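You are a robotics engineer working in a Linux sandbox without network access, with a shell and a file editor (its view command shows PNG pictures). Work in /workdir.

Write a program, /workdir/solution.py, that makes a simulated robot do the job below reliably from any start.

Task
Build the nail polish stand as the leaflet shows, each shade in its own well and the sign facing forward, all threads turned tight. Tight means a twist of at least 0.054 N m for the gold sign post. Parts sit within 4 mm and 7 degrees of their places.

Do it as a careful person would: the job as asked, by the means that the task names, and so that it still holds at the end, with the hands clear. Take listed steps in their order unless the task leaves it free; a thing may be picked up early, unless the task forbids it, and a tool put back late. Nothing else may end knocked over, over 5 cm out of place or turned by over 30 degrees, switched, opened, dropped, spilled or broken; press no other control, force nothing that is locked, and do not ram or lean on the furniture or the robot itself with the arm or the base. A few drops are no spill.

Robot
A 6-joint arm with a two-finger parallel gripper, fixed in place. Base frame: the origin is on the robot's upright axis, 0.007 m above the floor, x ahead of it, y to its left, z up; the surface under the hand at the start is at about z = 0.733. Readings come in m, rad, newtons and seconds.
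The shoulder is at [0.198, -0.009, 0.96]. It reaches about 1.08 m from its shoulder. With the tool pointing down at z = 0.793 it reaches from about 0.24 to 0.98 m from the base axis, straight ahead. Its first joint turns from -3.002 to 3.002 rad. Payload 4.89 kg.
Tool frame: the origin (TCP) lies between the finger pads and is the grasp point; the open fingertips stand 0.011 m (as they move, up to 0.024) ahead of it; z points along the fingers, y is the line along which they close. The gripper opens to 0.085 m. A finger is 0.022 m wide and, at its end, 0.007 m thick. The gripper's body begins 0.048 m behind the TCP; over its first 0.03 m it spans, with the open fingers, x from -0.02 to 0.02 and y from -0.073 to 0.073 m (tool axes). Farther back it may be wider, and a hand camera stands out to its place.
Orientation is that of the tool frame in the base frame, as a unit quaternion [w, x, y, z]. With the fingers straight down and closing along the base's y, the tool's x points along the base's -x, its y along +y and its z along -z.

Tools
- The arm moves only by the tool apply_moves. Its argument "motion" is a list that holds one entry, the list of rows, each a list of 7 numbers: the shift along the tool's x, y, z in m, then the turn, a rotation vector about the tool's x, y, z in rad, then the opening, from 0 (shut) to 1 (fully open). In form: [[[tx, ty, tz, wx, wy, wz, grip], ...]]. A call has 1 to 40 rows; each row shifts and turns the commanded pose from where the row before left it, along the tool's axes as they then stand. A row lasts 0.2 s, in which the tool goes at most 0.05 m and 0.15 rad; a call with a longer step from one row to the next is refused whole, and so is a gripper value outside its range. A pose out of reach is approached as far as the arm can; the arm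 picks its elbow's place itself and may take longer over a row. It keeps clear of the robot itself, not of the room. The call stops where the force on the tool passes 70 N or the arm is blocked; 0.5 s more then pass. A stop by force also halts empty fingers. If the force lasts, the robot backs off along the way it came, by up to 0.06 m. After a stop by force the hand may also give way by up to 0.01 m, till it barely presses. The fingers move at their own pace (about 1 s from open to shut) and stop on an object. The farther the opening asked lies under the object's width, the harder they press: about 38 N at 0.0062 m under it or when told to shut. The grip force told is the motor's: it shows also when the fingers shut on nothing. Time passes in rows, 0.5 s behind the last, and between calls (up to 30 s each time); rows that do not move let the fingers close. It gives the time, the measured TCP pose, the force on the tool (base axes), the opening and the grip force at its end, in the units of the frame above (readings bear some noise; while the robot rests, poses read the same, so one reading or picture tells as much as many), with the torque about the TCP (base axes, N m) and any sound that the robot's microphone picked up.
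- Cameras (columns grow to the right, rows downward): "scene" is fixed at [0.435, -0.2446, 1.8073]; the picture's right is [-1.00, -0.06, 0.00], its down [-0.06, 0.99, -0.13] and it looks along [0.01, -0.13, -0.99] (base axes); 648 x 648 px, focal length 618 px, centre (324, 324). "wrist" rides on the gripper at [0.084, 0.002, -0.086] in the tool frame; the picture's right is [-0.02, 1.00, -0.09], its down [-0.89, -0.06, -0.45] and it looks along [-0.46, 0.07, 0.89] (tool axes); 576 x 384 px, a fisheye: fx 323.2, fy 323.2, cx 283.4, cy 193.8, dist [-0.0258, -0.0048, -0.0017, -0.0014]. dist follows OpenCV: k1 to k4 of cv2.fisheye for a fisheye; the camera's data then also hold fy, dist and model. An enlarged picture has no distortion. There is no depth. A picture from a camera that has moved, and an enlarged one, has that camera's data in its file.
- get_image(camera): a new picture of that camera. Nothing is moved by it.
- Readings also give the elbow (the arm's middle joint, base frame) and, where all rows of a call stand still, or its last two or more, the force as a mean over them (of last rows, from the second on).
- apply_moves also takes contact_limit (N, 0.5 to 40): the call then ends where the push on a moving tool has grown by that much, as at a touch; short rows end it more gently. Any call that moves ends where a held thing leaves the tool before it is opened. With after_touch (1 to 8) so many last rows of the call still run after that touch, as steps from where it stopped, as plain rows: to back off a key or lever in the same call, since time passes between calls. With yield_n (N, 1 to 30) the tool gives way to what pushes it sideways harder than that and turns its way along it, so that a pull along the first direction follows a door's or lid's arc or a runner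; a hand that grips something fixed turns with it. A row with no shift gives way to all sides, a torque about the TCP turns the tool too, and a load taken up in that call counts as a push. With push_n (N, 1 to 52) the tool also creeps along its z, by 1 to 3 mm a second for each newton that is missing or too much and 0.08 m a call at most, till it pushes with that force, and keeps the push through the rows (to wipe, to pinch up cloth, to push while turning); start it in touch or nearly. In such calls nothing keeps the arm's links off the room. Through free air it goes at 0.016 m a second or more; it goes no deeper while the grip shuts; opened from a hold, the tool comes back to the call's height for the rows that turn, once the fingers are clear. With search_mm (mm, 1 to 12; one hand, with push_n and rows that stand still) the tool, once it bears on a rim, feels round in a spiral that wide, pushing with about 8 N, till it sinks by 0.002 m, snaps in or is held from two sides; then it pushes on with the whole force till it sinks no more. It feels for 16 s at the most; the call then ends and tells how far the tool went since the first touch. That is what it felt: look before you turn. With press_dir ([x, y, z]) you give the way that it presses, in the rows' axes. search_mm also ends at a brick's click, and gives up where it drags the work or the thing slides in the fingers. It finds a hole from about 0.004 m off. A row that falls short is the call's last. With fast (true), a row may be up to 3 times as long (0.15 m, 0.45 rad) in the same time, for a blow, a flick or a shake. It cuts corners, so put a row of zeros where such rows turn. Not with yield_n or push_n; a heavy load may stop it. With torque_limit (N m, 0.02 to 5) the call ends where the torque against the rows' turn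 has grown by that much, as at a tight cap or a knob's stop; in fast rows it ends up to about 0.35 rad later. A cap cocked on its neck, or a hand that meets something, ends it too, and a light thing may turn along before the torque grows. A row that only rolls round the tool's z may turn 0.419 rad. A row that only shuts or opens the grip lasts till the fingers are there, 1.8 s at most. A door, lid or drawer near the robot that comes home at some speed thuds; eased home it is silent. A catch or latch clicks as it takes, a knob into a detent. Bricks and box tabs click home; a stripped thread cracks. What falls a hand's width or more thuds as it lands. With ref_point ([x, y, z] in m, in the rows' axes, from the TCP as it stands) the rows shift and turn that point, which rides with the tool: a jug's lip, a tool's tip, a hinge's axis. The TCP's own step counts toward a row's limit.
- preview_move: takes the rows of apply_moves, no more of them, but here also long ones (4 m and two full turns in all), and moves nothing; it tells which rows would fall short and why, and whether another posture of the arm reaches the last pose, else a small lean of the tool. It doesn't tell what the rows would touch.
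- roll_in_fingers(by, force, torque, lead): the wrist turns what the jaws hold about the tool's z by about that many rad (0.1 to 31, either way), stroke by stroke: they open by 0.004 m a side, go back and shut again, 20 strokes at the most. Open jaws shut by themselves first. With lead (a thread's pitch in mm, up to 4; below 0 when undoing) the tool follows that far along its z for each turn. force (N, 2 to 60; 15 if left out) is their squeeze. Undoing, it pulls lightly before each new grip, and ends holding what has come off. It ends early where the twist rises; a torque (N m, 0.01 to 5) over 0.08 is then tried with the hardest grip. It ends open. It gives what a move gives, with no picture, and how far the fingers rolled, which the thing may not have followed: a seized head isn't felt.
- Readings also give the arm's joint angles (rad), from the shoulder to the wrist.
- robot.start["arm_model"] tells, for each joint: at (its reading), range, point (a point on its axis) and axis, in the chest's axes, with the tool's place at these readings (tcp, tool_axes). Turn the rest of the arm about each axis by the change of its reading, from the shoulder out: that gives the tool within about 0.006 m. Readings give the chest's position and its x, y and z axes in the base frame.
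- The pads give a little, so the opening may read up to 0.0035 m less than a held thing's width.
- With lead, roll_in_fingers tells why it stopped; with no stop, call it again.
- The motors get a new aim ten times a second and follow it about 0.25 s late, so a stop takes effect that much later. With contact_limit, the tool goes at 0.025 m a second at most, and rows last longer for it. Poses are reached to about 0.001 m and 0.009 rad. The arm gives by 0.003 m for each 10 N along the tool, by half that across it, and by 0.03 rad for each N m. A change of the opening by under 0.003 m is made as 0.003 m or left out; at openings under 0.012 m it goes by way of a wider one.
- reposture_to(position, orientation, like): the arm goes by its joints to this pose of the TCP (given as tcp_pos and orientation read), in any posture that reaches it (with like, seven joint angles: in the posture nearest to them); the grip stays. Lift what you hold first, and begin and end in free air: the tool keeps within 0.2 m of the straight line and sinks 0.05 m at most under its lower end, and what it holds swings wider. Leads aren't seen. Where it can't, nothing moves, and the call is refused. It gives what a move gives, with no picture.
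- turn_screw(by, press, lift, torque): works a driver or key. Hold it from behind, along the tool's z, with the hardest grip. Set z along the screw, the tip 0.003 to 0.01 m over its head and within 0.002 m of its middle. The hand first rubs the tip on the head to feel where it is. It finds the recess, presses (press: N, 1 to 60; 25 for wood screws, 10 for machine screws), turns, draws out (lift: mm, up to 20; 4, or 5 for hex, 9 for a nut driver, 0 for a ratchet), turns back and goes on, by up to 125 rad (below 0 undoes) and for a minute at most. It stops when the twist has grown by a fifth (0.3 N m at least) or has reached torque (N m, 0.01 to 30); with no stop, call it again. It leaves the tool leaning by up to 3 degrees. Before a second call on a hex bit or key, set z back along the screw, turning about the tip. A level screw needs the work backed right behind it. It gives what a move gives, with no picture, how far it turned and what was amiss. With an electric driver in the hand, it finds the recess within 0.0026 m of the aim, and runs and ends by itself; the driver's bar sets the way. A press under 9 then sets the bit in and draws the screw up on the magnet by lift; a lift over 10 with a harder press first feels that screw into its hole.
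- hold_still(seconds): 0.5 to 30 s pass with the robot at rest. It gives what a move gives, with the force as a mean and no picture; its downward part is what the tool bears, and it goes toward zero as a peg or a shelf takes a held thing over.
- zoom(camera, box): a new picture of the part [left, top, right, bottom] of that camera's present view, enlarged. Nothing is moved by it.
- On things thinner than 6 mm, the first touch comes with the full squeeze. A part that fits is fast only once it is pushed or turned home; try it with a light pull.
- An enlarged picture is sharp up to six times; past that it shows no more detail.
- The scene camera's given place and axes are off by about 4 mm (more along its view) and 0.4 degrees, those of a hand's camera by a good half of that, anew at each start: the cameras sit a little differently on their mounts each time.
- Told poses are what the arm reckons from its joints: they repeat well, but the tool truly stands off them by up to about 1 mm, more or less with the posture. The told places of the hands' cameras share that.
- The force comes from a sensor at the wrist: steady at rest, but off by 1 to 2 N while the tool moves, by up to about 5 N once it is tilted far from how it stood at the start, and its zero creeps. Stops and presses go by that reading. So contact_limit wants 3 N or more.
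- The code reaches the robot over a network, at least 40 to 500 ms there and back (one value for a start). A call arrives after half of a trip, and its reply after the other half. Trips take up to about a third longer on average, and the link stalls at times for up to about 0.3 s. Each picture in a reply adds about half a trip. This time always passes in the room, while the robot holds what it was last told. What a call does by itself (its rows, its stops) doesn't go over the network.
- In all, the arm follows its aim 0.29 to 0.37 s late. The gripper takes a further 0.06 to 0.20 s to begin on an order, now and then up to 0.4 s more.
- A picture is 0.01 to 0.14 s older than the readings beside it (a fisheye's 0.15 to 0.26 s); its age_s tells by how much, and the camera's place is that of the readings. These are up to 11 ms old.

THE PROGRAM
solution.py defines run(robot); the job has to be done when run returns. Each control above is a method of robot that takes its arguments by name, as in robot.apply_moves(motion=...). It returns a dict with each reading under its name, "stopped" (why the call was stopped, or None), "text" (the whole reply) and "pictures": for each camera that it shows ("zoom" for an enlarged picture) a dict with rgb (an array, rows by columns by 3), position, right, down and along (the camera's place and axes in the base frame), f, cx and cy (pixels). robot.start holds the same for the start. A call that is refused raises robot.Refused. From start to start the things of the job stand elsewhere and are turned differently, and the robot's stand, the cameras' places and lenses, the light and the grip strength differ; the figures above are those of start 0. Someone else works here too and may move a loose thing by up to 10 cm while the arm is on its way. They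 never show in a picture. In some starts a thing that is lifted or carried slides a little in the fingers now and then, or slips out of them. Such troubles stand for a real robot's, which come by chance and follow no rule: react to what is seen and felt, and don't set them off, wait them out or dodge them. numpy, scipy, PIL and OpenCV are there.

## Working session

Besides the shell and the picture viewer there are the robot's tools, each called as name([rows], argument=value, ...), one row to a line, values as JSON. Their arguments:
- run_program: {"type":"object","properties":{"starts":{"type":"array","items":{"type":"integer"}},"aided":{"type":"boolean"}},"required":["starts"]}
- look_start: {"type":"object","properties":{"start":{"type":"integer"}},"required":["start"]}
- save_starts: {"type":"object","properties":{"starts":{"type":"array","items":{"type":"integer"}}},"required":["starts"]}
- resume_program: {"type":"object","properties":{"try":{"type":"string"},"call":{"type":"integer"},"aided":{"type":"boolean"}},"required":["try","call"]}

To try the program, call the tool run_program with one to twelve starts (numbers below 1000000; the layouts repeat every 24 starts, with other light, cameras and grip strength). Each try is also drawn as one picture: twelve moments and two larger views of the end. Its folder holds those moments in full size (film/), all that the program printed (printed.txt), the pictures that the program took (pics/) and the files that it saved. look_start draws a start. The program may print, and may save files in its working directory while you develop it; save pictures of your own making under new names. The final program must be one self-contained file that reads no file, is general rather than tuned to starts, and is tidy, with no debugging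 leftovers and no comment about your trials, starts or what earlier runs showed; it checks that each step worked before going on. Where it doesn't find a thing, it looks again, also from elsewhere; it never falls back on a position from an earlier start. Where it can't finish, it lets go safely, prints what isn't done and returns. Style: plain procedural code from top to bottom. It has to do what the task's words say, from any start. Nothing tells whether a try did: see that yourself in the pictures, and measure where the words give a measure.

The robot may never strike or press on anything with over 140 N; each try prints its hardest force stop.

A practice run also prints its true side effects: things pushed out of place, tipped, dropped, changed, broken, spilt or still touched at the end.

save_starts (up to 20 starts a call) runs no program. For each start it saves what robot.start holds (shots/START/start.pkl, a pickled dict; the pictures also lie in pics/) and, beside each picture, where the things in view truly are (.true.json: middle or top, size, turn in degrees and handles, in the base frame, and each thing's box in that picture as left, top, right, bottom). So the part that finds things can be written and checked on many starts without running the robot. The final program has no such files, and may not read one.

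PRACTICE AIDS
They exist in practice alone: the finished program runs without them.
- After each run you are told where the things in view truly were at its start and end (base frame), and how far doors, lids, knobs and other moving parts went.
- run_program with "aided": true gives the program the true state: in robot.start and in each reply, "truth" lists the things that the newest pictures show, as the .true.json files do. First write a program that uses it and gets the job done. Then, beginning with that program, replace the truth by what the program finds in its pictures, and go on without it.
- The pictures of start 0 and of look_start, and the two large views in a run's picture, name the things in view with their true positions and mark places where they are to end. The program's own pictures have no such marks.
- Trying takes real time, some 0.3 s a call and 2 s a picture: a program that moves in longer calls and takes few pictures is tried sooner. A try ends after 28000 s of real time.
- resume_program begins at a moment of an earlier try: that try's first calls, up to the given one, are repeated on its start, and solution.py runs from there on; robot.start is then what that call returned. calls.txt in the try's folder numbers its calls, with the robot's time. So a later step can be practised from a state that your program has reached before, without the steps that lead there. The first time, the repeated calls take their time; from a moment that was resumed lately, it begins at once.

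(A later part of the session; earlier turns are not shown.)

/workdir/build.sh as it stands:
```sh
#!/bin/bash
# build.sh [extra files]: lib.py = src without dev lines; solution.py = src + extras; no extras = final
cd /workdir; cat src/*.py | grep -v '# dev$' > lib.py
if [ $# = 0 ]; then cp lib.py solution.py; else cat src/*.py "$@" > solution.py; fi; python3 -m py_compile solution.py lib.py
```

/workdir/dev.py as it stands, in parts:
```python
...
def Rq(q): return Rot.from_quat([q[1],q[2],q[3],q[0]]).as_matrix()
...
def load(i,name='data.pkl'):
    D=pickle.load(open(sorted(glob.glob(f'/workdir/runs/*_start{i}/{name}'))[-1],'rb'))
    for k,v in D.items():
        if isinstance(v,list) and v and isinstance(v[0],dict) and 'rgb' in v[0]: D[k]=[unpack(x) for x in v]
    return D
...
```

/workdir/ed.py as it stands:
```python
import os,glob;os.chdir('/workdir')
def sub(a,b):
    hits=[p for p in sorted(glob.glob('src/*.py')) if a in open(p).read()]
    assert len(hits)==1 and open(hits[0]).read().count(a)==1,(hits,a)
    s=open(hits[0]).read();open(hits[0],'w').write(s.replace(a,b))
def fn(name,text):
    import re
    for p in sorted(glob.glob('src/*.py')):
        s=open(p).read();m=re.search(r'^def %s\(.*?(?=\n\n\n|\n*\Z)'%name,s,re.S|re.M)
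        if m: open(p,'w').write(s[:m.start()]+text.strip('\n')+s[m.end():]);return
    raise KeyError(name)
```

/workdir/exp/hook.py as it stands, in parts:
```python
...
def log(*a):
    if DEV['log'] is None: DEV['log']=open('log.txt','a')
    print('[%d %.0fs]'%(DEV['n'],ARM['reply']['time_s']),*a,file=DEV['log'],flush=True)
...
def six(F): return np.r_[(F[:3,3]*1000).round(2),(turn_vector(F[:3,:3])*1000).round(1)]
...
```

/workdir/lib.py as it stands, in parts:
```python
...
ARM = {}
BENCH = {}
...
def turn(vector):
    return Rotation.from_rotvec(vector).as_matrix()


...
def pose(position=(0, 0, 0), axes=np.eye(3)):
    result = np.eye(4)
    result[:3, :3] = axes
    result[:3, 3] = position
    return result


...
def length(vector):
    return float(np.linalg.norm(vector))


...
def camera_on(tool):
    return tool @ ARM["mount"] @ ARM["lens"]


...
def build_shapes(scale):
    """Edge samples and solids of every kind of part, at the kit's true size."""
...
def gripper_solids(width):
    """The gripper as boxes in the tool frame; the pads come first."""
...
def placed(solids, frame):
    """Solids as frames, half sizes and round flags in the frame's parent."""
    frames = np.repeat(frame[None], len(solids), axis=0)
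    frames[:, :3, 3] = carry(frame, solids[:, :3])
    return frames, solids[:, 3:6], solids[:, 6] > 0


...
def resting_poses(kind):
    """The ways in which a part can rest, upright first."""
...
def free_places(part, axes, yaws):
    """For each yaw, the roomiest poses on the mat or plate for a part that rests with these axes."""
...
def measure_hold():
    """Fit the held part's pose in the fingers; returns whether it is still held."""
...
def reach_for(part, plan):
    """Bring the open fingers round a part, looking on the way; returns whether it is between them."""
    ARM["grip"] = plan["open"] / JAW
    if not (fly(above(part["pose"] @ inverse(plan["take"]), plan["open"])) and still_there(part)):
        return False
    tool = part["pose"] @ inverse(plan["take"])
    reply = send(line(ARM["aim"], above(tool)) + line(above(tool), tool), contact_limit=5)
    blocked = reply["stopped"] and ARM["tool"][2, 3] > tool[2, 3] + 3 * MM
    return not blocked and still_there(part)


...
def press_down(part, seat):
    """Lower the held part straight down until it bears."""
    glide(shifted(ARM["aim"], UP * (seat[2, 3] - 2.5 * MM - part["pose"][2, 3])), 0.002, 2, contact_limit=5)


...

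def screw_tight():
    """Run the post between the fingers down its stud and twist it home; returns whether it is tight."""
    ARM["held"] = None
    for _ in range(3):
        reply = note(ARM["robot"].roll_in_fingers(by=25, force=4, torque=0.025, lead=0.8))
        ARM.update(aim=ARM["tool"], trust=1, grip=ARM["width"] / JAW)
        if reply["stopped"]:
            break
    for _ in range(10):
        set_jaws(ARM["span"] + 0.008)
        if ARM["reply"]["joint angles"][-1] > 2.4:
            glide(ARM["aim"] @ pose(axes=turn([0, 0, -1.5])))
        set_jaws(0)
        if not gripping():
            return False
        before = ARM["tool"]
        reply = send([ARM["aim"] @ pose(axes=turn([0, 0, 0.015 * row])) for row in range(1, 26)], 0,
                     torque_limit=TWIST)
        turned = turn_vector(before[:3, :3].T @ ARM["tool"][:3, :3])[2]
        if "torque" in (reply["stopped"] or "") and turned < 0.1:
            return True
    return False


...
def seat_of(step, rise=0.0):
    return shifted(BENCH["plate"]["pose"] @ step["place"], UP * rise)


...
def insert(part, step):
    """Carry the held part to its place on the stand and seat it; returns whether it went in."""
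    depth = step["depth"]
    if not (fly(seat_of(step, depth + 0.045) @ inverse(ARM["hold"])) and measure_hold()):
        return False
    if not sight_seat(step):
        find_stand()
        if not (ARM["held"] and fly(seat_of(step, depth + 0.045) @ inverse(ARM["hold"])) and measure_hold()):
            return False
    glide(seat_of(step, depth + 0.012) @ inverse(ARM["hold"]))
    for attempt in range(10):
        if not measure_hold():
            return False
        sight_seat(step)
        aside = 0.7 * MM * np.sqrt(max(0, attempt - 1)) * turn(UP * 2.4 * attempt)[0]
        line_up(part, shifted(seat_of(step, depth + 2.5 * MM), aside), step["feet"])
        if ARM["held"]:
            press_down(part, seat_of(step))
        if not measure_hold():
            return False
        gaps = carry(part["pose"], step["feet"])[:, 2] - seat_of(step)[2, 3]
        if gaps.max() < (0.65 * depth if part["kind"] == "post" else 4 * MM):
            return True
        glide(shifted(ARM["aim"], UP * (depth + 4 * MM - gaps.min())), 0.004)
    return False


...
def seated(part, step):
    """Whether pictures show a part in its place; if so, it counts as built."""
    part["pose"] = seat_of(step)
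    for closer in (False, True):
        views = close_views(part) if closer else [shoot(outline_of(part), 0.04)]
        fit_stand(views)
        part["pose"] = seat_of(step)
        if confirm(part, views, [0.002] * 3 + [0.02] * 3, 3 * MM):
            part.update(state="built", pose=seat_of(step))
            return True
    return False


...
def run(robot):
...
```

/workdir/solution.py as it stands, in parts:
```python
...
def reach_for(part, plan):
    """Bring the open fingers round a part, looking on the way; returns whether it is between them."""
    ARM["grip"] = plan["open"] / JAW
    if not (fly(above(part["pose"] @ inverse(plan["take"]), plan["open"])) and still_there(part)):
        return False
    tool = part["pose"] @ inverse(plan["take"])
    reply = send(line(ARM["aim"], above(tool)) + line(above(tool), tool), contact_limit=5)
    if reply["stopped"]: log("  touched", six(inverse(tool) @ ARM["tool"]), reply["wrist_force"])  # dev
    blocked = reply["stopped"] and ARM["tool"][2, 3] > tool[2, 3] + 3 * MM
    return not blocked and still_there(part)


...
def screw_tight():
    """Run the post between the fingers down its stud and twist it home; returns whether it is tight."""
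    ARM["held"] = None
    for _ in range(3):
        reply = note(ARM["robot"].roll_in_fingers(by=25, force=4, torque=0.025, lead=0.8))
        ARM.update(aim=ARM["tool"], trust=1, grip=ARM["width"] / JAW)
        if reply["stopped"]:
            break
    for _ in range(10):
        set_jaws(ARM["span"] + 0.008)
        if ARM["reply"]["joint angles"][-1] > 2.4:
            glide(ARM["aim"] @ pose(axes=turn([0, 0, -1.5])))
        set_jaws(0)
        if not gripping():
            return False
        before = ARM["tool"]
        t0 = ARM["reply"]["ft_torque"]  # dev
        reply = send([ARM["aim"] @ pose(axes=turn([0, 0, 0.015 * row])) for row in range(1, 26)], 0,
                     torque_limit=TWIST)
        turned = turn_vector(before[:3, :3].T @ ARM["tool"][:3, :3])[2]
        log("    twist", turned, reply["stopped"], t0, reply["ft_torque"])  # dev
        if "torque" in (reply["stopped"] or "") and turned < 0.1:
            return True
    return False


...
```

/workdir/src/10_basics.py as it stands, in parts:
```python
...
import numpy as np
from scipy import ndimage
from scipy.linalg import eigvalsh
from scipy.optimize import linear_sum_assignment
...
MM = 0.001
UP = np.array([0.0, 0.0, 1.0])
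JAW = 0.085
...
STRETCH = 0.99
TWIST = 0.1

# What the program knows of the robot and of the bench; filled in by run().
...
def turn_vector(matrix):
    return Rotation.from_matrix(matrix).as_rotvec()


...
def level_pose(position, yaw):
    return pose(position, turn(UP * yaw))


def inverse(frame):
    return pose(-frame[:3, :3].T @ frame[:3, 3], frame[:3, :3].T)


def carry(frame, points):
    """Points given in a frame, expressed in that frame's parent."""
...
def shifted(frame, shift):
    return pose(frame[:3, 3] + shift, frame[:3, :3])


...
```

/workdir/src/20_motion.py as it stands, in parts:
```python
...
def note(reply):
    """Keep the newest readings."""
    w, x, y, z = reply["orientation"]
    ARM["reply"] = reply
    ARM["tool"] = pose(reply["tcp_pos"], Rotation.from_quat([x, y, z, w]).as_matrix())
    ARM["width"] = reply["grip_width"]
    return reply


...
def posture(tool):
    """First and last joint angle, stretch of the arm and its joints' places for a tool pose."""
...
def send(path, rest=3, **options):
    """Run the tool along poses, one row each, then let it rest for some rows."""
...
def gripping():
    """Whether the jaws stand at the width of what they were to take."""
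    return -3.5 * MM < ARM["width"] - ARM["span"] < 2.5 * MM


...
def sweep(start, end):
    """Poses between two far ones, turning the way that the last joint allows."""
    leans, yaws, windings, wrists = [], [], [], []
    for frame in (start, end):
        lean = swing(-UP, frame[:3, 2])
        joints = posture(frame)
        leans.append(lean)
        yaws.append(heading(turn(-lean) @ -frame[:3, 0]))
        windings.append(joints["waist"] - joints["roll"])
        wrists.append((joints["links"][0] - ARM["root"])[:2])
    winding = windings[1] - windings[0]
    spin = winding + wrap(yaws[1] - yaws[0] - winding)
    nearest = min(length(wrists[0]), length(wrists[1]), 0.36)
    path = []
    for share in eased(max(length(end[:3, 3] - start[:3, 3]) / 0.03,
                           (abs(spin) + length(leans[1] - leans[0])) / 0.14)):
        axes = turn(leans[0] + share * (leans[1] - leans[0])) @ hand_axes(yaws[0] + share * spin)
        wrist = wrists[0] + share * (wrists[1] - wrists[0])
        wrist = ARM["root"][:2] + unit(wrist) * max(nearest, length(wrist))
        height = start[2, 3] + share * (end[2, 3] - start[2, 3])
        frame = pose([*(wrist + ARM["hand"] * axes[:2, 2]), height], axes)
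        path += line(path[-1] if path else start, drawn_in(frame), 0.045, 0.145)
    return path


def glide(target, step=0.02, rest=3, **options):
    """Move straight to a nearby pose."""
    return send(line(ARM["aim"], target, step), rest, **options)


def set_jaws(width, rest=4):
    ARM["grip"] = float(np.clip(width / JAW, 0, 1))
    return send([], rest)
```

```bash
cd /workdir && export OMP_NUM_THREADS=1 OPENBLAS_NUM_THREADS=1 && sed -i 's/joints\["links"\]/joints["places"]/' src/20_motion.py && ./build.sh exp/hook.py && cat > mock.py <<'EOF'
# mock.py start seed failrate : logic test of solution.py with stubbed perception
import sys,os;sys.path.insert(0,'/workdir')
from dev import *
import solution as s,copy
os.makedirs('/workdir/tmp/m',exist_ok=True);os.chdir('/workdir/tmp/m');os.system('rm -f *.txt *.pkl')
i,seed,rate=int(sys.argv[1]),int(sys.argv[2]),float(sys.argv[3]);rng=np.random.default_rng(seed)
D=load(i);a,b=pickle.load(open(f'/workdir/data/bench{i}.pkl','rb'))
class R:
    class Refused(Exception): pass
    start=D['start'];T=s.pose(start['tcp_pos'],Rq(start['orientation']));w=.085;t=0;lost=False
    def rep(r,stop=None):
        q=Rot.from_matrix(r.T[:3,:3]).as_quat()
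        return {'tcp_pos':r.T[:3,3].copy(),'orientation':[q[3],*q[:3]],'grip_width':r.w,'stopped':stop,'text':'','time_s':r.t,'wrist_force':[0,0,0],'ft_torque':[0,0,0.1*(stop=='torque')],'joint angles':[0]*7}
    def apply_moves(r,motion,**k):
        assert 1<=len(motion[0])<=40
        for row in motion[0]:
            assert s.length(row[:3])<=.05 and s.length(row[3:6])<=.15 and 0<=row[6]<=1,row
            r.T=r.T@s.pose(row[:3],s.turn(row[3:6]));r.t+=max(.2,s.length(row[:3])/.025*('contact_limit' in k))
            j=s.posture(r.T)
            if j['stretch']>.996 or abs(j['roll'])>3.0 or j['waist']<-1.95: s.log('LIMIT',j['stretch'],j['roll'],j['waist'])
            if row[6]>0: r.lost=False
            r.w=row[6]*.085 if row[6]>0 or r.lost else s.ARM['span']
        if row[6]==0 and rng.random()<rate: r.lost=True;r.w=0;return r.rep('the held thing left the tool')
        return r.rep('torque' if 'torque_limit' in k else None)
    def roll_in_fingers(r,**k): r.w=.021;r.t+=110;return r.rep('twist')
    def hold_still(r,**k): return r.rep()
def shoot(m,h):
    T=s.ARM['tool'];return dict(n=0,tool=T,told=T@s.ARM['mount'],pose=s.camera_on(T),f=500,centre=np.array([288,288.]),rgb=np.ones((576,576,3),np.float32),hand=s.placed(s.gripper_solids(s.ARM['width']),T))
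s.shoot_window=shoot
s.fit=lambda *a,**k:0.2 if rng.random()<rate else 0.9
gone=[];_f=s.forget
def forget(p): gone.append(p);_f(p)
s.forget=forget
def spot(kind,count,*a):
    out=[]
    for p in [p for p in gone if p['kind']==kind][-count:]:
        rests=s.resting_poses(kind)[:1 if kind=='rail' else 2];rest=rests[rng.integers(len(rests))]
        P=s.free_places(p,rest[:3,:3],rng.uniform(0,6.3,4))
        out.append(dict(kind=kind,name=kind,state='loose',match=.9,pose=P[rng.integers(len(P))] if P else p['pose']))
    return out
s.spot=spot
def fp():
    s.ARM.update({k:a[k] for k in('mount','lens')});s.BENCH.update(b);s.build_shapes(b['scale']);return []
s.find_plate=fp;s.read_leaflet=lambda:b['order']
r=R();s.run(r);print('sim time',r.t,'calls',s.DEV['n']);os.system('grep -c "FIND AGAIN" log.txt; grep LIMIT log.txt | head -5; grep -A30 Traceback log.txt')
EOF
cat > undef.py <<'EOF'
import ast,builtins,sys
src=open('lib.py').read();t=ast.parse(src);import lib,symtable
def walk(st):
    for x in st.get_symbols():
        if x.is_global() and x.is_referenced() and not hasattr(lib,x.get_name()) and not hasattr(builtins,x.get_name()): print('UNDEF',x.get_name(),st.get_name())
    for c in st.get_children(): walk(c)
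walk(symtable.symtable(src,'lib','exec'))
import re
for n in t.body:
    if isinstance(n,ast.FunctionDef) and len(re.findall(r'\b'+n.name+r'\b',src))<2 and n.name!='run': print('UNUSED',n.name)
EOF
python3 undef.py; python3 mock.py 0 0 0; python3 mock.py 1 0 0;python3 mock.py 4 1 0.03; python3 mock.py 17 2 0.05
```

```text
10
[63 276s] LIMIT 0.736849254859962 3.0041190146933845 -0.9784604878868084
[63 276s] LIMIT 0.736849254859962 3.019119014693384 -0.9784604878868084
[63 276s] LIMIT 0.736849254859962 3.0341190146933843 -0.9784604878868084
[64 281s] LIMIT 0.736849254859962 3.0341190146933843 -0.9784604878868084
[64 281s] LIMIT 0.736849254859962 3.0341190146933843 -0.9784604878868084
[500 2352s] Traceback (most recent call last):
  File "/workdir/solution.py", line 1739, in run
    build_in(steps[0])
    ~~~~~~~~^^^^^^^^^^
  File "/workdir/solution.py", line 1715, in build_in
    raise RuntimeError(f"the {step['name']} would not go into its place")
RuntimeError: the post would not go into its place

Stopped: the post would not go into its place. Not done: left post, right post, left side, right side, front rail, middle rail, back rail, white bottle, grey bottle, brown bottle, black bottle, green bottle, teal bottle, blue bottle, purple bottle, red bottle, orange bottle, yellow bottle, pink bottle, sign
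sim time 2353.3623035173523 calls 501
10
[63 275s] LIMIT 0.8276370973827929 3.007792657326566 -1.1582861387790753
[64 280s] LIMIT 0.8276370973827929 3.007792657326566 -1.1582861387790753
[64 280s] LIMIT 0.8276370973827929 3.007792657326566 -1.1582861387790753
[64 280s] LIMIT 0.8276370973827929 3.007792657326566 -1.1582861387790753
[64 280s] LIMIT 0.8276370973827929 3.007792657326566 -1.1582861387790753
[500 2354s] Traceback (most recent call last):
  File "/workdir/solution.py", line 1739, in run
    build_in(steps[0])
    ~~~~~~~~^^^^^^^^^^
  File "/workdir/solution.py", line 1715, in build_in
    raise RuntimeError(f"the {step['name']} would not go into its place")
RuntimeError: the post would not go into its place

Stopped: the post would not go into its place. Not done: left post, right post, left side, right side, front rail, middle rail, back rail, white bottle, grey bottle, brown bottle, black bottle, green bottle, teal bottle, blue bottle, purple bottle, red bottle, orange bottle, yellow bottle, pink bottle, sign
sim time 2355.3793762375217 calls 501
10
[68 285s] LIMIT 0.7103170797330585 3.002070000572102 -1.3039539345898103
[68 285s] LIMIT 0.7103170797330585 3.0170700005721023 -1.3039539345898103
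[68 285s] LIMIT 0.7103170797330585 3.032070000572102 -1.3039539345898103
[68 285s] LIMIT 0.7103170797330585 3.047070000572102 -1.3039539345898103
[68 285s] LIMIT 0.7103170797330585 3.062070000572102 -1.3039539345898103
[413 1957s] Traceback (most recent call last):
  File "/workdir/solution.py", line 1739, in run
    build_in(steps[0])
    ~~~~~~~~^^^^^^^^^^
  File "/workdir/solution.py", line 1715, in build_in
    raise RuntimeError(f"the {step['name']} would not go into its place")
RuntimeError: the post would not go into its place

Stopped: the post would not go into its place. Not done: left post, right post, left side, right side, front rail, middle rail, back rail, white bottle, grey bottle, brown bottle, black bottle, green bottle, teal bottle, blue bottle, purple bottle, red bottle, orange bottle, yellow bottle, pink bottle, sign
sim time 1958.5571698231329 calls 414
10
[107 487s] LIMIT 0.898034494496322 3.0064639349535125 -1.138273148338802
[107 487s] LIMIT 0.898034494496322 3.0214639349535126 -1.138273148338802
[107 487s] LIMIT 0.898034494496322 3.0364639349535127 -1.138273148338802
[107 487s] LIMIT 0.898034494496322 3.051463934953513 -1.138273148338802
[107 487s] LIMIT 0.898034494496322 3.066463934953513 -1.138273148338802
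[401 1883s] Traceback (most recent call last):
  File "/workdir/solution.py", line 1739, in run
    build_in(steps[0])
    ~~~~~~~~^^^^^^^^^^
  File "/workdir/solution.py", line 1715, in build_in
    raise RuntimeError(f"the {step['name']} would not go into its place")
RuntimeError: the post would not go into its place

Stopped: the post would not go into its place. Not done: left post, right post, left side, right side, front rail, middle rail, back rail, white bottle, grey bottle, brown bottle, black bottle, green bottle, teal bottle, blue bottle, purple bottle, red bottle, orange bottle, yellow bottle, pink bottle, sign
sim time 1883.393634242499 calls 402grep: write error: Broken pipe
grep: write error: Broken pipe
```

```bash
cd /workdir && export OMP_NUM_THREADS=1 OPENBLAS_NUM_THREADS=1 && python3 - <<'EOF'
from ed import *
fn('screw_tight','''
def twist(angle, torque):
    """Grip the post anew and turn it slowly; returns whether it resisted with this torque."""
    set_jaws(ARM["span"] + 0.008)
    if posture(ARM["tool"])["roll"] > 2.4:
        glide(ARM["aim"] @ level_pose([0, 0, 0], -1.5))
    set_jaws(0)
    if not gripping():
        return False
    before, t0 = ARM["tool"], ARM["reply"]["ft_torque"]  # dev
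    reply = send([ARM["aim"] @ level_pose([0, 0, 0], roll) for roll in np.arange(0.015, angle, 0.015)], 0,
                 torque_limit=torque)
    log("    twist", torque, turn_vector(before[:3, :3].T @ ARM["tool"][:3, :3])[2], bool(reply["stopped"]), t0, reply["ft_torque"])  # dev
    return "torque" in (reply["stopped"] or "")


def screw_tight():
    """Run the post between the fingers down its stud and twist it home; returns whether it is tight."""
    ARM["held"] = None
    for _ in range(3):
        reply = note(ARM["robot"].roll_in_fingers(by=25, force=4, torque=0.025, lead=0.8))
        ARM.update(aim=ARM["tool"], trust=1, grip=ARM["width"] / JAW)
        if reply["stopped"]:
            break
    # The plate lies loose and turns along under a hard twist, so the last turns are short.
    return any(twist(0.4, 1.4 * TIGHT) and (twist(0.15, 1.85 * TIGHT) or twist(0.09, 1.4 * TIGHT))
               for _ in range(6))
''')
sub('TWIST = 0.1\n','TIGHT = 0.054\n')
sub('[0.002] * 3 + [0.02] * 3, 3 * MM)','[0.002] * 3 + [0.02] * 3, 2.8 * MM)')
sub('''4 * MM):
            return True
''','''4 * MM):
            dev_seated(part, step)  # dev
            return True
''')
EOF
cat >> exp/hook.py <<'EOF'
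def dev_seated(part,step): pass
EOF
cat > exp/e4.py <<'EOF'
def dev_seated(part,step):
    if step['label'] in('left side','front rail','sign') and ARM['tool'][2,2]<-.995:
        a=ARM['aim'];r=send([],15,push_n=25);log('PUSH',six(inverse(seat_of(step))@part['pose']),r['text'].replace('\n','|'))
        glide(shifted(a,UP*.002),.002);measure_hold();log('AFTER',six(inverse(seat_of(step))@part['pose']),ARM['reply']['wrist_force'])
        glide(shifted(ARM['aim'],UP*.003),.002);measure_hold();log('PULL',six(inverse(seat_of(step))@part['pose']),ARM['reply']['wrist_force'])
        press_down(part,seat_of(step))
EOF
sed -i "s/        for row in motion\[0\]:/        for row in motion[0][:3 if 'torque_limit' in k else 40]:/" mock.py
./build.sh exp/hook.py;python3 mock.py 0 0 0; python3 mock.py 1 0 0;python3 mock.py 4 1 0.03; python3 mock.py 17 2 0.05;./build.sh exp/hook.py exp/e4.py
```

```text
0
[237 816s] Traceback (most recent call last):
  File "/workdir/solution.py", line 1742, in run
    build_in(steps[0])
    ~~~~~~~~^^^^^^^^^^
  File "/workdir/solution.py", line 1718, in build_in
    raise RuntimeError(f"the {step['name']} would not go into its place")
RuntimeError: the black bottle would not go into its place

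Stopped: the black bottle would not go into its place. Not done: black bottle, green bottle, teal bottle, blue bottle, purple bottle, red bottle, orange bottle, yellow bottle, pink bottle, sign
sim time 819.562501572078 calls 238
0
[234 799s] Traceback (most recent call last):
  File "/workdir/solution.py", line 1742, in run
    build_in(steps[0])
    ~~~~~~~~^^^^^^^^^^
  File "/workdir/solution.py", line 1718, in build_in
    raise RuntimeError(f"the {step['name']} would not go into its place")
RuntimeError: the black bottle would not go into its place

Stopped: the black bottle would not go into its place. Not done: black bottle, green bottle, teal bottle, blue bottle, purple bottle, red bottle, orange bottle, yellow bottle, pink bottle, sign
sim time 802.1972295977979 calls 235
7
[294 1018s] Traceback (most recent call last):
  File "/workdir/solution.py", line 1742, in run
    build_in(steps[0])
    ~~~~~~~~^^^^^^^^^^
  File "/workdir/solution.py", line 1718, in build_in
    raise RuntimeError(f"the {step['name']} would not go into its place")
RuntimeError: the black bottle would not go into its place

Stopped: the black bottle would not go into its place. Not done: black bottle, green bottle, teal bottle, blue bottle, purple bottle, red bottle, orange bottle, yellow bottle, pink bottle, sign
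sim time 1021.0865252434661 calls 295
8
[304 1040s] Traceback (most recent call last):
  File "/workdir/solution.py", line 1742, in run
    build_in(steps[0])
    ~~~~~~~~^^^^^^^^^^
  File "/workdir/solution.py", line 1718, in build_in
    raise RuntimeError(f"the {step['name']} would not go into its place")
RuntimeError: the brown bottle would not go into its place

Stopped: the brown bottle would not go into its place. Not done: brown bottle, black bottle, green bottle, teal bottle, blue bottle, purple bottle, red bottle, orange bottle, yellow bottle, pink bottle, sign
sim time 1043.56566922818 calls 305
```

```bash
cd /workdir && export OMP_NUM_THREADS=1 OPENBLAS_NUM_THREADS=1 && grep STEP tmp/m/log.txt | tail -14; python3 tmp/t3.py 0 | head -3; python3 - <<'EOF'
import pickle
for i in [0,1,2,4,9,10,15,16,17,20,22,23]: print(i,pickle.load(open(f'data/bench{i}.pkl','rb'))[1]['order'])
EOF
```

```text
[161 669s] STEP white bottle 0 [-153.8 -150.9  -15.5] True cost 0.00 total 0.00 spare 0.016 
[173 709s] STEP white bottle 1 [-64.8  35.  137. ] True cost 0.02 total 0.02 spare 0.016 
[183 730s] STEP grey bottle 0 [  33.2 -163.6  -15.5] True cost 0.00 total 0.01 spare 0.016 
[197 773s] STEP grey bottle 1 [-21.6  35.   91.3] True cost 0.02 total 0.04 spare 0.016 
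[207 793s] STEP brown bottle 0 [-304.3  -94.7  -13.7] True cost 0.00 total 0.02 spare 0.016 
[224 852s] STEP brown bottle 1 [206.8 -99.9 -13.7] False cost 0.01 total 3.01 spare 0.016 [  -0.1 -130.   -13.7]
[233 875s] STEP brown bottle 2 [  -0.1 -130.   -13.7] False cost 0.02 total 3.03 spare 0.016 [  -0.1 -130.   -13.7]
[242 897s] STEP brown bottle 3 [  -0.1 -130.   -13.7] False cost 0.01 total 3.01 spare 0.016 [  -0.1 -130.   -13.7]
[251 917s] STEP brown bottle 4 [  -0.1 -130.   -13.7] False cost 0.05 total 3.05 spare 0.016 [  -0.1 -130.   -13.7]
[260 934s] STEP brown bottle 5 [  -0.1 -130.   -13.7] False cost 0.00 total 3.02 spare 0.016 [  -0.1 -130.   -13.7]
[269 956s] STEP brown bottle 6 [  -0.1 -130.   -13.7] False cost 0.03 total 3.03 spare 0.016 [  -0.1 -130.   -13.7]
[278 973s] STEP brown bottle 7 [  -0.1 -130.   -13.7] False cost 0.00 total 3.03 spare 0.016 [  -0.1 -130.   -13.7]
[286 1000s] STEP brown bottle 8 [  -0.1 -130.   -13.7] False cost 0.02 total 3.02 spare 0.016 [  -0.1 -130.   -13.7]
[295 1019s] STEP brown bottle 9 [  -0.1 -130.   -13.7] False cost 0.01 total 3.02 spare 0.016 [  -0.1 -130.   -13.7]
== 0
   front rail [259. -36. -16.] cost 0.00 total 0.49 spare 9 lean 0 -> 0  0.3s
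   middle rail [244. -97. -15.] cost 0.00 total 0.71 spare 5 lean 0 -> 0  0.2s
0 ['red', 'orange', 'yellow', 'pink', 'green', 'teal', 'blue', 'purple', 'white', 'grey', 'brown', 'black']
1 ['red', 'orange', 'yellow', 'pink', 'green', 'teal', 'blue', 'purple', 'white', 'grey', 'brown', 'black']
2 ['red', 'orange', 'yellow', 'pink', 'green', 'teal', 'blue', 'purple', 'white', 'grey', 'brown', 'black']
4 ['red', 'orange', 'yellow', 'pink', 'green', 'teal', 'blue', 'purple', 'white', 'grey', 'brown', 'black']
9 ['red', 'orange', 'yellow', 'pink', 'green', 'teal', 'blue', 'purple', 'white', 'grey', 'brown', 'black']
10 ['red', 'orange', 'yellow', 'pink', 'green', 'teal', 'blue', 'purple', 'white', 'grey', 'brown', 'black']
15 ['red', 'orange', 'yellow', 'pink', 'green', 'teal', 'blue', 'purple', 'white', 'grey', 'brown', 'black']
16 ['red', 'orange', 'yellow', 'pink', 'green', 'teal', 'blue', 'purple', 'white', 'grey', 'brown', 'black']
17 ['red', 'orange', 'yellow', 'pink', 'green', 'teal', 'blue', 'purple', 'white', 'grey', 'brown', 'black']
20 ['red', 'orange', 'yellow', 'pink', 'green', 'teal', 'blue', 'purple', 'white', 'grey', 'brown', 'black']
22 ['red', 'orange', 'yellow', 'pink', 'green', 'teal', 'blue', 'purple', 'white', 'grey', 'brown', 'black']
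23 ['red', 'orange', 'yellow', 'pink', 'green', 'teal', 'blue', 'purple', 'white', 'grey', 'brown', 'black']
```

```bash
cd /workdir && export OMP_NUM_THREADS=1 OPENBLAS_NUM_THREADS=1 && python3 - <<'EOF'
from ed import *
sub('''def inverse(frame):
    return pose(-frame[:3, :3].T @ frame[:3, 3], frame[:3, :3].T)


''','')
sub('from scipy import ndimage\n','from numpy.linalg import inv as inverse\nfrom scipy import ndimage\n')
EOF
./build.sh exp/hook.py;python3 mock.py 0 0 0; python3 mock.py 1 0 0;python3 mock.py 4 1 0.02; python3 mock.py 17 2 0.02;./build.sh exp/hook.py exp/e4.py
```

```text
0
The stand is built.
sim time 863.7619688378857 calls 248
0
The stand is built.
sim time 900.182932350219 calls 265
2
The stand is built.
sim time 953.4029291504248 calls 282
4
The stand is built.
sim time 1071.334296429559 calls 320
```

run_program(starts=[0,4])

```text
start 0: the program ran to its end; ended at 1310 s after 534 calls; force stops 0; side effects: none; picture: runs/020_start0/film.png
truly, at the start (base frame, m): pink stepped side middle [0.247, -0.529, 0.796], turned -75.0 degrees; pink stepped side middle [0.273, -0.571, 0.796], turned -70.0 degrees; cream bottle rail middle [0.199, -0.35, 0.754], turned 19.0 degrees; cream bottle rail middle [0.207, -0.41, 0.754], turned 20.0 degrees; cream bottle rail middle [0.211, -0.472, 0.754], turned -161.0 degrees; red nail polish middle [0.396, -0.285, 0.781], turned -175.0 degrees; orange nail polish middle [0.844, -0.289, 0.769], turned 8.0 degrees; yellow nail polish middle [0.467, -0.251, 0.781], turned 84.0 degrees; pink nail polish middle [0.693, -0.288, 0.781], turned -172.0 degrees; green nail polish middle [0.847, -0.378, 0.781], turned -120.0 degrees; teal nail polish middle [0.508, -0.277, 0.781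], turned 3.0 degrees; blue nail polish middle [0.814, -0.394, 0.781], turned 96.0 degrees; purple nail polish middle [0.338, -0.302, 0.781], turned -162.0 degrees; white nail polish middle [0.755, -0.383, 0.781], turned 161.0 degrees; grey nail polish middle [0.626, -0.214, 0.781], turned 138.0 degrees; brown nail polish middle [0.749, -0.187, 0.781], turned -100.0 degrees
truly, at the end (base frame, m): pink stepped side middle [0.56, -0.395, 0.8], turned -163.0 degrees; pink stepped side middle [0.376, -0.45, 0.8], turned -163.0 degrees; cream bottle rail middle [0.481, -0.466, 0.844], turned -163.0 degrees; cream bottle rail middle [0.468, -0.423, 0.813], turned -163.0 degrees; cream bottle rail middle [0.456, -0.379, 0.782], turned 17.0 degrees; red nail polish middle [0.517, -0.361, 0.813], turned 167.0 degrees; orange nail polish middle [0.477, -0.373, 0.813], turned -29.0 degrees; yellow nail polish middle [0.435, -0.385, 0.813], turned 58.0 degrees; pink nail polish middle [0.394, -0.398, 0.813], turned 152.0 degrees; green nail polish middle [0.53, -0.404, 0.844], turned 160.0 degrees; teal nail polish middle [0.488, -0.417, 0.844], turned -25.0 degrees; blue nail polish middle [0.448, -0.429, 0.844], turned 61.0 degrees; purple nail polish middle [0.406, -0.441, 0.844], turned -162.0 degrees; white nail polish middle [0.543, -0.447, 0.875], turned 124.0 degrees; grey nail polish middle [0.502, -0.46, 0.875], turned 153.0 degrees; brown nail polish middle [0.461, -0.472, 0.875], turned 151.0 degrees
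The stand is built.

start 4: the program ran to its end; ended at 1675 s after 758 calls; force stops 0; side effects: none; picture: runs/020_start4/film.png
truly, at the start (base frame, m): pink stepped side middle [0.081, -0.527, 0.811], turned -97.0 degrees; pink stepped side middle [0.071, -0.56, 0.811], turned -106.0 degrees; cream bottle rail middle [0.057, -0.32, 0.769], turned -4.0 degrees; cream bottle rail middle [0.074, -0.388, 0.769], turned 2.0 degrees; cream bottle rail middle [0.05, -0.465, 0.769], turned -8.0 degrees; red nail polish middle [0.415, -0.372, 0.796], turned -91.0 degrees; orange nail polish middle [0.326, -0.328, 0.796], turned 89.0 degrees; yellow nail polish middle [0.674, -0.523, 0.796], turned -4.0 degrees; pink nail polish middle [0.689, -0.439, 0.796], turned 85.0 degrees; green nail polish middle [0.607, -0.507, 0.796], turned 45.0 degrees; teal nail polish middle [0.445, -0.35, 0.796], turned 105.0 degrees; blue nail polish middle [0.478, -0.527, 0.796], turned -115.0 degrees; purple nail polish middle [0.545, -0.38, 0.796], turned -109.0 degrees; white nail polish middle [0.452, -0.399, 0.796], turned 63.0 degrees; grey nail polish middle [0.232, -0.347, 0.796], turned 98.0 degrees; brown nail polish middle [0.579, -0.351, 0.796], turned -40.0 degrees
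truly, at the end (base frame, m): pink stepped side middle [0.215, -0.484, 0.816], turned 171.0 degrees; pink stepped side middle [0.408, -0.516, 0.816], turned 171.0 degrees; cream bottle rail middle [0.304, -0.545, 0.86], turned -9.0 degrees; cream bottle rail middle [0.312, -0.5, 0.828], turned -10.0 degrees; cream bottle rail middle [0.319, -0.455, 0.797], turned 171.0 degrees; red nail polish middle [0.384, -0.466, 0.828], turned -131.0 degrees; orange nail polish middle [0.34, -0.459, 0.828], turned 61.0 degrees; yellow nail polish middle [0.298, -0.452, 0.828], turned -50.0 degrees; pink nail polish middle [0.254, -0.444, 0.828], turned 25.0 degrees; green nail polish middle [0.377, -0.511, 0.86], turned 6.0 degrees; teal nail polish middle [0.333, -0.504, 0.86], turned 128.0 degrees; blue nail polish middle [0.29, -0.497, 0.86], turned 178.0 degrees; purple nail polish middle [0.247, -0.49, 0.86], turned -159.0 degrees; white nail polish middle [0.369, -0.556, 0.892], turned 19.0 degrees; grey nail polish middle [0.326, -0.548, 0.892], turned 142.0 degrees; brown nail polish middle [0.282, -0.542, 0.892], turned -139.0 degrees
The stand is built.
```

```bash
cd /workdir; ./lg 0 | grep -v "found\|named" | cut -c1-230 | head -150
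```

```text
[13 33s] plate 0.8858803460624532 [ 0.4692 -0.431   0.7613] 0.9657676621893138
[16 40s] leaflet [  67.44  243.99  -27.52    0.      0.   -256.2 ] 60.37760708576498
[16 40s] 0.4239985681098802 ['red', 'orange', 'yellow', 'pink', 'green', 'teal', 'blue', 'purple', 'white', 'grey', 'brown', 'black']
[76 162s]   spot rail 3 [0.68, 0.66, 0.65]
[76 162s]   spot post 2 [0.89, 0.89, 0.42, 0.38]
[76 162s]   spot side 2 [0.79, 0.76, 0.38, 0.32]
[76 162s]   spot bottle 12 [0.83, 0.81, 0.81, 0.8, 0.79, 0.77, 0.74, 0.73, 0.72, 0.72, 0.68, 0.61, 0.35]
[76 162s]   spot sign 1 [0.75, 0.41]
[76 162s] SAVE stock real 161 cpu 53
[76 162s] STEP left post 0 [321.4 117.  -15.5] True cost 0.00 total 0.00 spare 0.016 
[78 198s]   glance post 78 0.91 [-0.04  0.2   0.    0.    0.    0.3 ]
[80 203s]   glance post 80 0.93 [ 0.11 -0.02  0.   -0.    0.    0.8 ]
[81 205s]   shut 0.0136 0.013595608805826194 [0.4, 0.4, 0.3]
[83 208s]   hold 83 0.92 [-0.11  0.12 -0.09  2.4  -0.7  -0.  ] 0.0136
[85 217s]   hold 85 0.91 [-0.15  0.04  0.12  1.4  -0.5  -0.  ] 0.0136
[86 217s]   stand 86 0.87 [ 0.17 -0.48  0.    0.    0.    1.7 ]
[88 219s]   hold 88 0.88 [-0.13 -0.01  0.14  0.1   1.   -0.  ] 0.0136
[89 219s]   stand 89 0.86 [-0.1   0.34  0.    0.    0.    0.  ]
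[90 222s]     miss [0.01 0.75]
[91 223s]     miss [0.01 0.75]
[92 225s]     miss [ 0.47 -0.38]
[93 227s]     pressed [-0.82  0.92  4.17 -0.6   1.7  -2.1 ] [0.8, 0.4, 0.7] True
[94 227s]   hold 94 0.91 [-0.12  0.03  0.19  0.8   0.3  -0.  ] 0.0136
[94 227s]     gaps [3.5]
[95 227s] roll_in_fingers {'by': 25, 'force': 4, 'torque': 0.025, 'lead': 0.8} wrist_force: [0.2, 0.4, -0.1]|mean force: [0.13, 0.28, -0.22]|ft_torque: [-0.07, 0.02, -0.01]|grip_width: 0.0211|fingers rolled: 18.326|strokes: 7
[96 298s] roll_in_fingers {'by': 25, 'force': 4, 'torque': 0.025, 'lead': 0.8} wrist_force: [0.4, -0.3, -0.4]|mean force: [0.38, -0.23, -0.45]|ft_torque: [0.03, 0.05, 0.0]|grip_width: 0.0211|fingers rolled: 5.655|strokes: 4|stoppe
[99 345s]     twist 0.0756 0.2702554998906157 True [0.04, 0.09, -0.01] [0.05, 0.08, -0.07]
[102 353s]     twist 0.0999 0.13668235641317117 True [0.04, 0.08, -0.02] [0.05, 0.01, -0.04]
[105 358s]   stand 105 0.87 [ -0.76  -0.13  -0.02  -0.     0.   -11.1 ]
[105 358s]   glance post 105 0.92 [-0.33  0.07 -0.17  0.2   0.4  -0.1 ]
[105 358s] SAVE step real 440 cpu 54
[105 358s] STEP right post 0 [335.5  62.2 -15.4] True cost 0.00 total 0.00 spare 0.016 
[107 364s]   glance post 107 0.88 [-0.03  0.06  0.   -0.   -0.   -0.5 ]
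[109 368s]   glance post 109 0.91 [ 0.03  0.14  0.   -0.   -0.    0.5 ]
[110 371s]   shut 0.0136 0.013595608805826194 [0.0, 0.0, 0.0]
[112 374s]   hold 112 0.92 [ 0.12  0.15 -0.2  -0.4  -0.5  -0.  ] 0.0136
[114 381s]   hold 114 0.91 [-0.12 -0.03  0.14 -1.3  -0.4  -0.  ] 0.0136
[115 381s]   stand 115 0.85 [-0.06 -0.23  0.    0.   -0.    9.7 ]
[117 383s]   hold 117 0.92 [-0.09 -0.01  0.1  -0.4  -0.1  -0.  ] 0.0136
[118 383s]   stand 118 0.88 [ 0.69  0.03  0.    0.   -0.    7.6 ]
[119 386s]     miss [-0.63 -0.53]
[120 387s]     miss [ 0.17 -0.99]
[121 389s]     miss [-0.37  0.65]
[122 391s]     pressed [ 0.8  -0.26  4.32  1.5  -0.4   0.9 ] [0.4, -0.3, 0.8] True
[123 391s]   hold 123 0.91 [-0.07 -0.01  0.11 -0.3   0.6  -0.  ] 0.0136
[123 391s]     gaps [4.]
[124 391s] roll_in_fingers {'by': 25, 'force': 4, 'torque': 0.025, 'lead': 0.8} wrist_force: [0.4, -0.2, -0.8]|mean force: [0.17, -0.14, -0.56]|ft_torque: [0.01, 0.06, -0.01]|grip_width: 0.0211|fingers rolled: 18.151|strokes: 7
[125 461s] roll_in_fingers {'by': 25, 'force': 4, 'torque': 0.025, 'lead': 0.8} wrist_force: [0.4, 0.2, -0.7]|mean force: [0.31, 0.31, -0.73]|ft_torque: [-0.03, 0.07, -0.01]|grip_width: 0.0211|fingers rolled: 5.829|strokes: 4|stop
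[128 510s]     twist 0.0756 0.3314713564715875 True [-0.07, 0.06, 0.0] [0.0, 0.0, -0.04]
[131 516s]     twist 0.0999 0.006276010779848969 True [-0.06, 0.03, 0.0] [-0.09, 0.02, -0.05]
[134 521s]   stand 134 0.8 [ -0.51   0.77  -0.01  -0.     0.   -13.1 ]
[134 521s]   glance post 134 0.9 [ 0.33 -0.61 -0.12 -0.2   0.6  -0.1 ]
[134 521s] SAVE step real 727 cpu 54
[134 521s] STEP left side 0 [241.4  29.  -15.4] True cost 0.00 total 0.08 spare 0.016 
[136 529s]   glance side 136 0.85 [ 0.01 -0.05  0.    0.   -0.    0.  ]
[138 534s]   glance side 138 0.78 [ 0.04 -0.16  0.   -0.    0.    0.3 ]
[139 536s]   shut 0.0061 0.005575177711741677 [0.5, 0.4, -0.6]
[141 540s]   hold 141 0.86 [  0.17  -0.8   -0.4    1.1  -20.8   -0.9 ] 0.0061
[143 548s]   hold 143 0.86 [ 0.17 -0.02 -0.04 -0.2  17.9   0.8 ] 0.0061
[144 548s]   stand 144 0.9 [ 0.15 -0.54  0.15  0.    0.    0.5 ]
[146 551s]   hold 146 0.85 [-0.11  0.01  0.08 -0.9   3.7   0.3 ] 0.0061
[147 551s]   stand 147 0.9 [ 0.12 -0.19 -0.04 -0.    0.   -3.2 ]
[148 553s]     miss [0.36 0.63 0.61 0.64]
[149 555s]     miss [0.45 0.61 0.7  0.61]
[150 556s]     miss [-0.75 -0.29 -0.5  -0.29]
[151 558s]     miss [-0.78 -0.38 -0.53 -0.38]
[153 562s]     pressed [-0.51 -0.15  0.37 -0.4   2.9  -6.2 ] [0.1, -0.2, -0.4] True
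[154 562s]   hold 154 0.86 [ 0.03  0.03 -0.03  0.4  -0.4  -0.7 ] 0.0061
[154 562s]     gaps [0.4 0.4]
[155 566s] PUSH [-1.01  0.33  0.1  -1.5   1.3  -6.7 ] time_s: 566.4|tcp_pos: [0.5617, -0.4012, 0.8115]|orientation: [0.0, 0.601, 0.799, 0.001]|wrist_force: [-4.6, 3.7, 24.9]|mean force: [-3.44, 2.83, 22.13]|ft_torque: [-0.04, 0.15
[157 569s]   hold 157 0.86 [-0.02  0.03 -0.03 -0.1  -0.3   0.1 ] 0.0061
[157 569s] AFTER [-0.87  0.56  0.14  0.3   3.6  -6.1 ] [-0.5, 1.3, 19.0]
[159 571s]   hold 159 0.85 [-0.01 -0.02 -0.   -0.4   0.3   0.3 ] 0.0061
[159 571s] PULL [-0.84  0.61  0.16  0.1   5.2  -6.3 ] [0.8, 0.1, 12.2]
[160 573s]     pressed [-0.78  0.47  0.13  0.1   2.9  -4.2 ] [0.3, 0.2, 0.1] True
[163 578s]   stand 163 0.89 [-0.55  0.76  0.04 -0.   -0.   -3.1 ]
[163 578s]   glance side 163 0.93 [ 0.05 -0.23  0.2   1.1   0.5  -3.3 ]
[163 578s] SAVE step real 814 cpu 55
[163 578s] STEP right side 0 [228.2  77.9 -15.6] True cost 0.00 total 0.03 spare 0.016 
[165 585s]   glance side 165 0.84 [0.28 0.1  0.   0.   0.   1.1 ]
[167 590s]   glance side 167 0.81 [-0.04 -0.16  0.   -0.    0.   -0.1 ]
[168 593s]   shut 0.0061 0.005575177711741677 [0.1, -0.2, -0.4]
[170 596s]   hold 170 0.85 [  0.27  -0.03  -0.28   0.5  -19.6   -1.9 ] 0.0061
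[172 603s]   hold 172 0.88 [ 0.4   0.07 -0.13 -1.   13.7  -0.4 ] 0.0061
[173 603s]   stand 173 0.92 [ 0.17 -0.17  0.08  0.   -0.   -0.3 ]
[175 605s]   hold 175 0.86 [-0.1  -0.05 -0.05  0.7   5.2  -0.6 ] 0.0061
[176 605s]   stand 176 0.89 [-0.18  0.25 -0.03 -0.   -0.    0.4 ]
[177 608s]     miss [-0.01 -0.47  0.18 -0.47]
[178 610s]     pressed [ 0.17  0.99  0.15  4.   -2.6   1.9 ] [0.1, 0.2, -0.2] True
[179 610s]   hold 179 0.87 [-0.06  0.03 -0.05 -0.2   1.1   0.1 ] 0.0061
[179 610s]     gaps [0.2 0.4]
[182 616s]   stand 182 0.89 [0.19 0.37 0.04 0.   0.   6.  ]
[182 616s]   glance side 182 0.92 [-0.26 -0.24 -0.02  1.    0.3  -4.2 ]
[182 616s] SAVE step real 857 cpu 55
[182 616s] STEP front rail 0 [260.2 -35.8 -15.3] True cost 0.00 total 0.52 spare 0.009 
[184 622s]   glance rail 184 0.96 [ 0.04  0.08 -0.    0.    0.    0.1 ]
[186 627s]   glance rail 186 0.95 [ 0.08 -0.04 -0.    0.   -0.   -0.6 ]
[187 629s]   shut 0.0392 0.038928433846898015 [0.2, 0.2, 0.1]
[189 632s]   hold 189 0.96 [-0.03 -0.25  0.   -0.2  -0.9  -1.6 ] 0.0392
[192 644s]   hold 192 0.95 [ 0.02 -0.04  3.72  0.4   2.   -0.7 ] 0.0392
[193 644s]   stand 193 0.85 [-0.    0.28  0.1   0.   -0.    1.4 ]
[195 646s]   hold 195 0.96 [ 0.04 -0.05  0.02  0.4  -0.4   0.5 ] 0.0392
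[196 646s]   stand 196 0.82 [-0.35 -0.05  0.03  0.   -0.   -1.3 ]
[197 649s]     miss [0.29 1.06 0.29 0.64]
[198 650s]     miss [0.29 1.06 0.29 0.64]
[199 652s]     miss [ 0.03  0.2   0.03 -0.22]
[200 655s]     pressed [ 0.83 -0.25  0.25  1.6   2.4   2.2 ] [0.3, 0.2, -2.6] True
[201 655s]   hold 201 0.95 [ 0.02  0.05 -0.11  0.1   0.3   0.2 ] 0.0392
[201 655s]     gaps [0.7 0.4]
[202 659s] PUSH [ 0.8  -0.58 -0.14 -0.5   3.   -0.  ] time_s: 659.0|tcp_pos: [0.4559, -0.3793, 0.8028]|orientation: [0.0, -0.146, 0.989, -0.001]|wrist_force: [-3.4, 5.3, 22.9]|mean force: [-2.63, 5.07, 21.35]|ft_torque: [0.11, -0.
[204 661s]   hold 204 0.95 [-0.01  0.01 -0.11  0.2  -0.8   0.  ] 0.0392
[204 661s] AFTER [ 0.85 -0.68  0.11 -0.4   1.1  -0.4 ] [-1.7, 1.7, 16.9]
[206 663s]   hold 206 0.95 [ 0.04 -0.    0.01  0.2  -0.6   0.1 ] 0.0392
[206 663s] PULL [ 0.78 -0.64  0.06 -0.3   0.9  -0.3 ] [-1.4, 0.4, 9.6]
[207 665s]     pressed [ 0.84 -0.48  0.06 -0.9   1.5  -0.1 ] [0.5, -0.1, -1.5] True
[210 670s]   stand 210 0.89 [ 0.29  0.09  0.11  0.   -0.   -0.9 ]
[210 670s]   glance rail 210 0.95 [ 0.87 -0.5   0.31 -1.    2.6   2.1 ]
[210 670s] SAVE step real 961 cpu 56
[210 670s] STEP middle rail 0 [245.4 -96.7 -15.5] True cost 0.00 total 0.69 spare 0.005 
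[212 677s]   glance rail 212 0.96 [-0.2  -0.05 -0.   -0.   -0.   -0.2 ]
[214 682s]   glance rail 214 0.95 [ 0.13 -0.15 -0.   -0.    0.    0.1 ]
[215 685s]   shut 0.0392 0.038928433846898015 [-0.1, 0.1, -1.3]
[217 688s]   hold 217 0.95 [-0.36 -0.76  0.02  0.4  -2.5   1.6 ] 0.0392
[220 699s]   hold 220 0.94 [ 0.05 -0.1   0.13  0.3  -1.5  -0.  ] 0.0392
[221 699s]   stand 221 0.85 [-0.58  0.37  0.11 -0.    0.   -0.2 ]
[223 702s]   hold 223 0.94 [ 0.02 -0.04  0.02  0.3  -0.6   0.1 ] 0.0392
[224 702s]   stand 224 0.87 [ 0.01  0.18  0.06 -0.    0.   -1.1 ]
[225 704s]     miss [-0.23 -0.09 -0.23  0.08]
[226 708s]     pressed [ 0.12  0.35 -0.31 -1.6   0.7   1.1 ] [0.2, -0.2, -0.8] True
[227 708s]   hold 227 0.95 [-0.01  0.02 -0.04  0.1   0.6   0.6 ] 0.0392
[227 708s]     gaps [ 0.1 -0.3]
[230 713s]   stand 230 0.85 [ 0.12 -0.08  0.07 -0.    0.    0.8 ]
[230 713s]   glance rail 230 0.95 [ 0.18  0.22  0.09  0.6  -1.7   0.6 ]
[230 713s] SAVE step real 1024 cpu 57
[230 713s] STEP back rail 0 [ 236.8 -156.4  -15.7] True cost 0.00 total 0.03 spare 0.016 
[232 721s]   glance rail 232 0.96 [-0.1  -0.04 -0.   -0.   -0.   -0.  ]
[234 726s]   glance rail 234 0.96 [ 0.12 -0.09 -0.   -0.    0.   -0.3 ]
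[235 728s]   shut 0.0392 0.038928433846898015 [0.1, 0.7, 0.2]
[237 732s]   hold 237 0.95 [-0.21  0.05  0.12 -0.9  -2.5  -0.9 ] 0.0392
[238 732s] apply_moves {} wrist_force: [0.5, -0.2, -2.2]|ft_torque: [0.03, 0.07, -0.01]|grip_width: 0.0|heard: thud|stopped in row 9: the held thing left the tool; the commanded pose is now the measured one
[238 734s]   FLY stopped in row 9: the held thing left the tool; the commanded pose is now the measured one [ 237.01  190.54  -26.39   -8.1   -12.   3104.7 ] [ 0.1996 -0.3502  0.9509]
[240 740s] FIND AGAIN rail [ 236.8 -156.3  163. ]
[250 761s]   below [0.21, 0.21, 0.21, 0.19, 0.2, 0.21, 0.22, 0.21, 0.23, 0.23, 0.23, 0.23, 0.21, 0.25, 0.27, 0.87, 0.87, 0.84, 0.87, 0.87]
[250 761s] STEP back rail 1 [ 238.6 -163.1  -15.8] True cost 0.05 total 0.08 spare 0.016 
[252 776s]   glance rail 252 0.96 [ 0.18 -0.08 -0.   -0.   -0.    0.2 ]
[254 781s]   glance rail 254 0.94 [ 0.08 -0.07 -0.    0.    0.   -0.4 ]
[255 784s]   shut 0.0392 0.038928433846898015 [0.0, 0.3, -1.4]
[257 787s]   hold 257 0.95 [-0.21  0.07  0.01 -0.6  -1.1  -1.4 ] 0.0392
[260 798s]   hold 260 0.95 [ 0.03 -0.08  0.15  0.5  -0.8  -0.3 ] 0.0392
[261 798s]   stand 261 0.88 [-0.32  0.25  0.1  -0.    0.    1.  ]
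```

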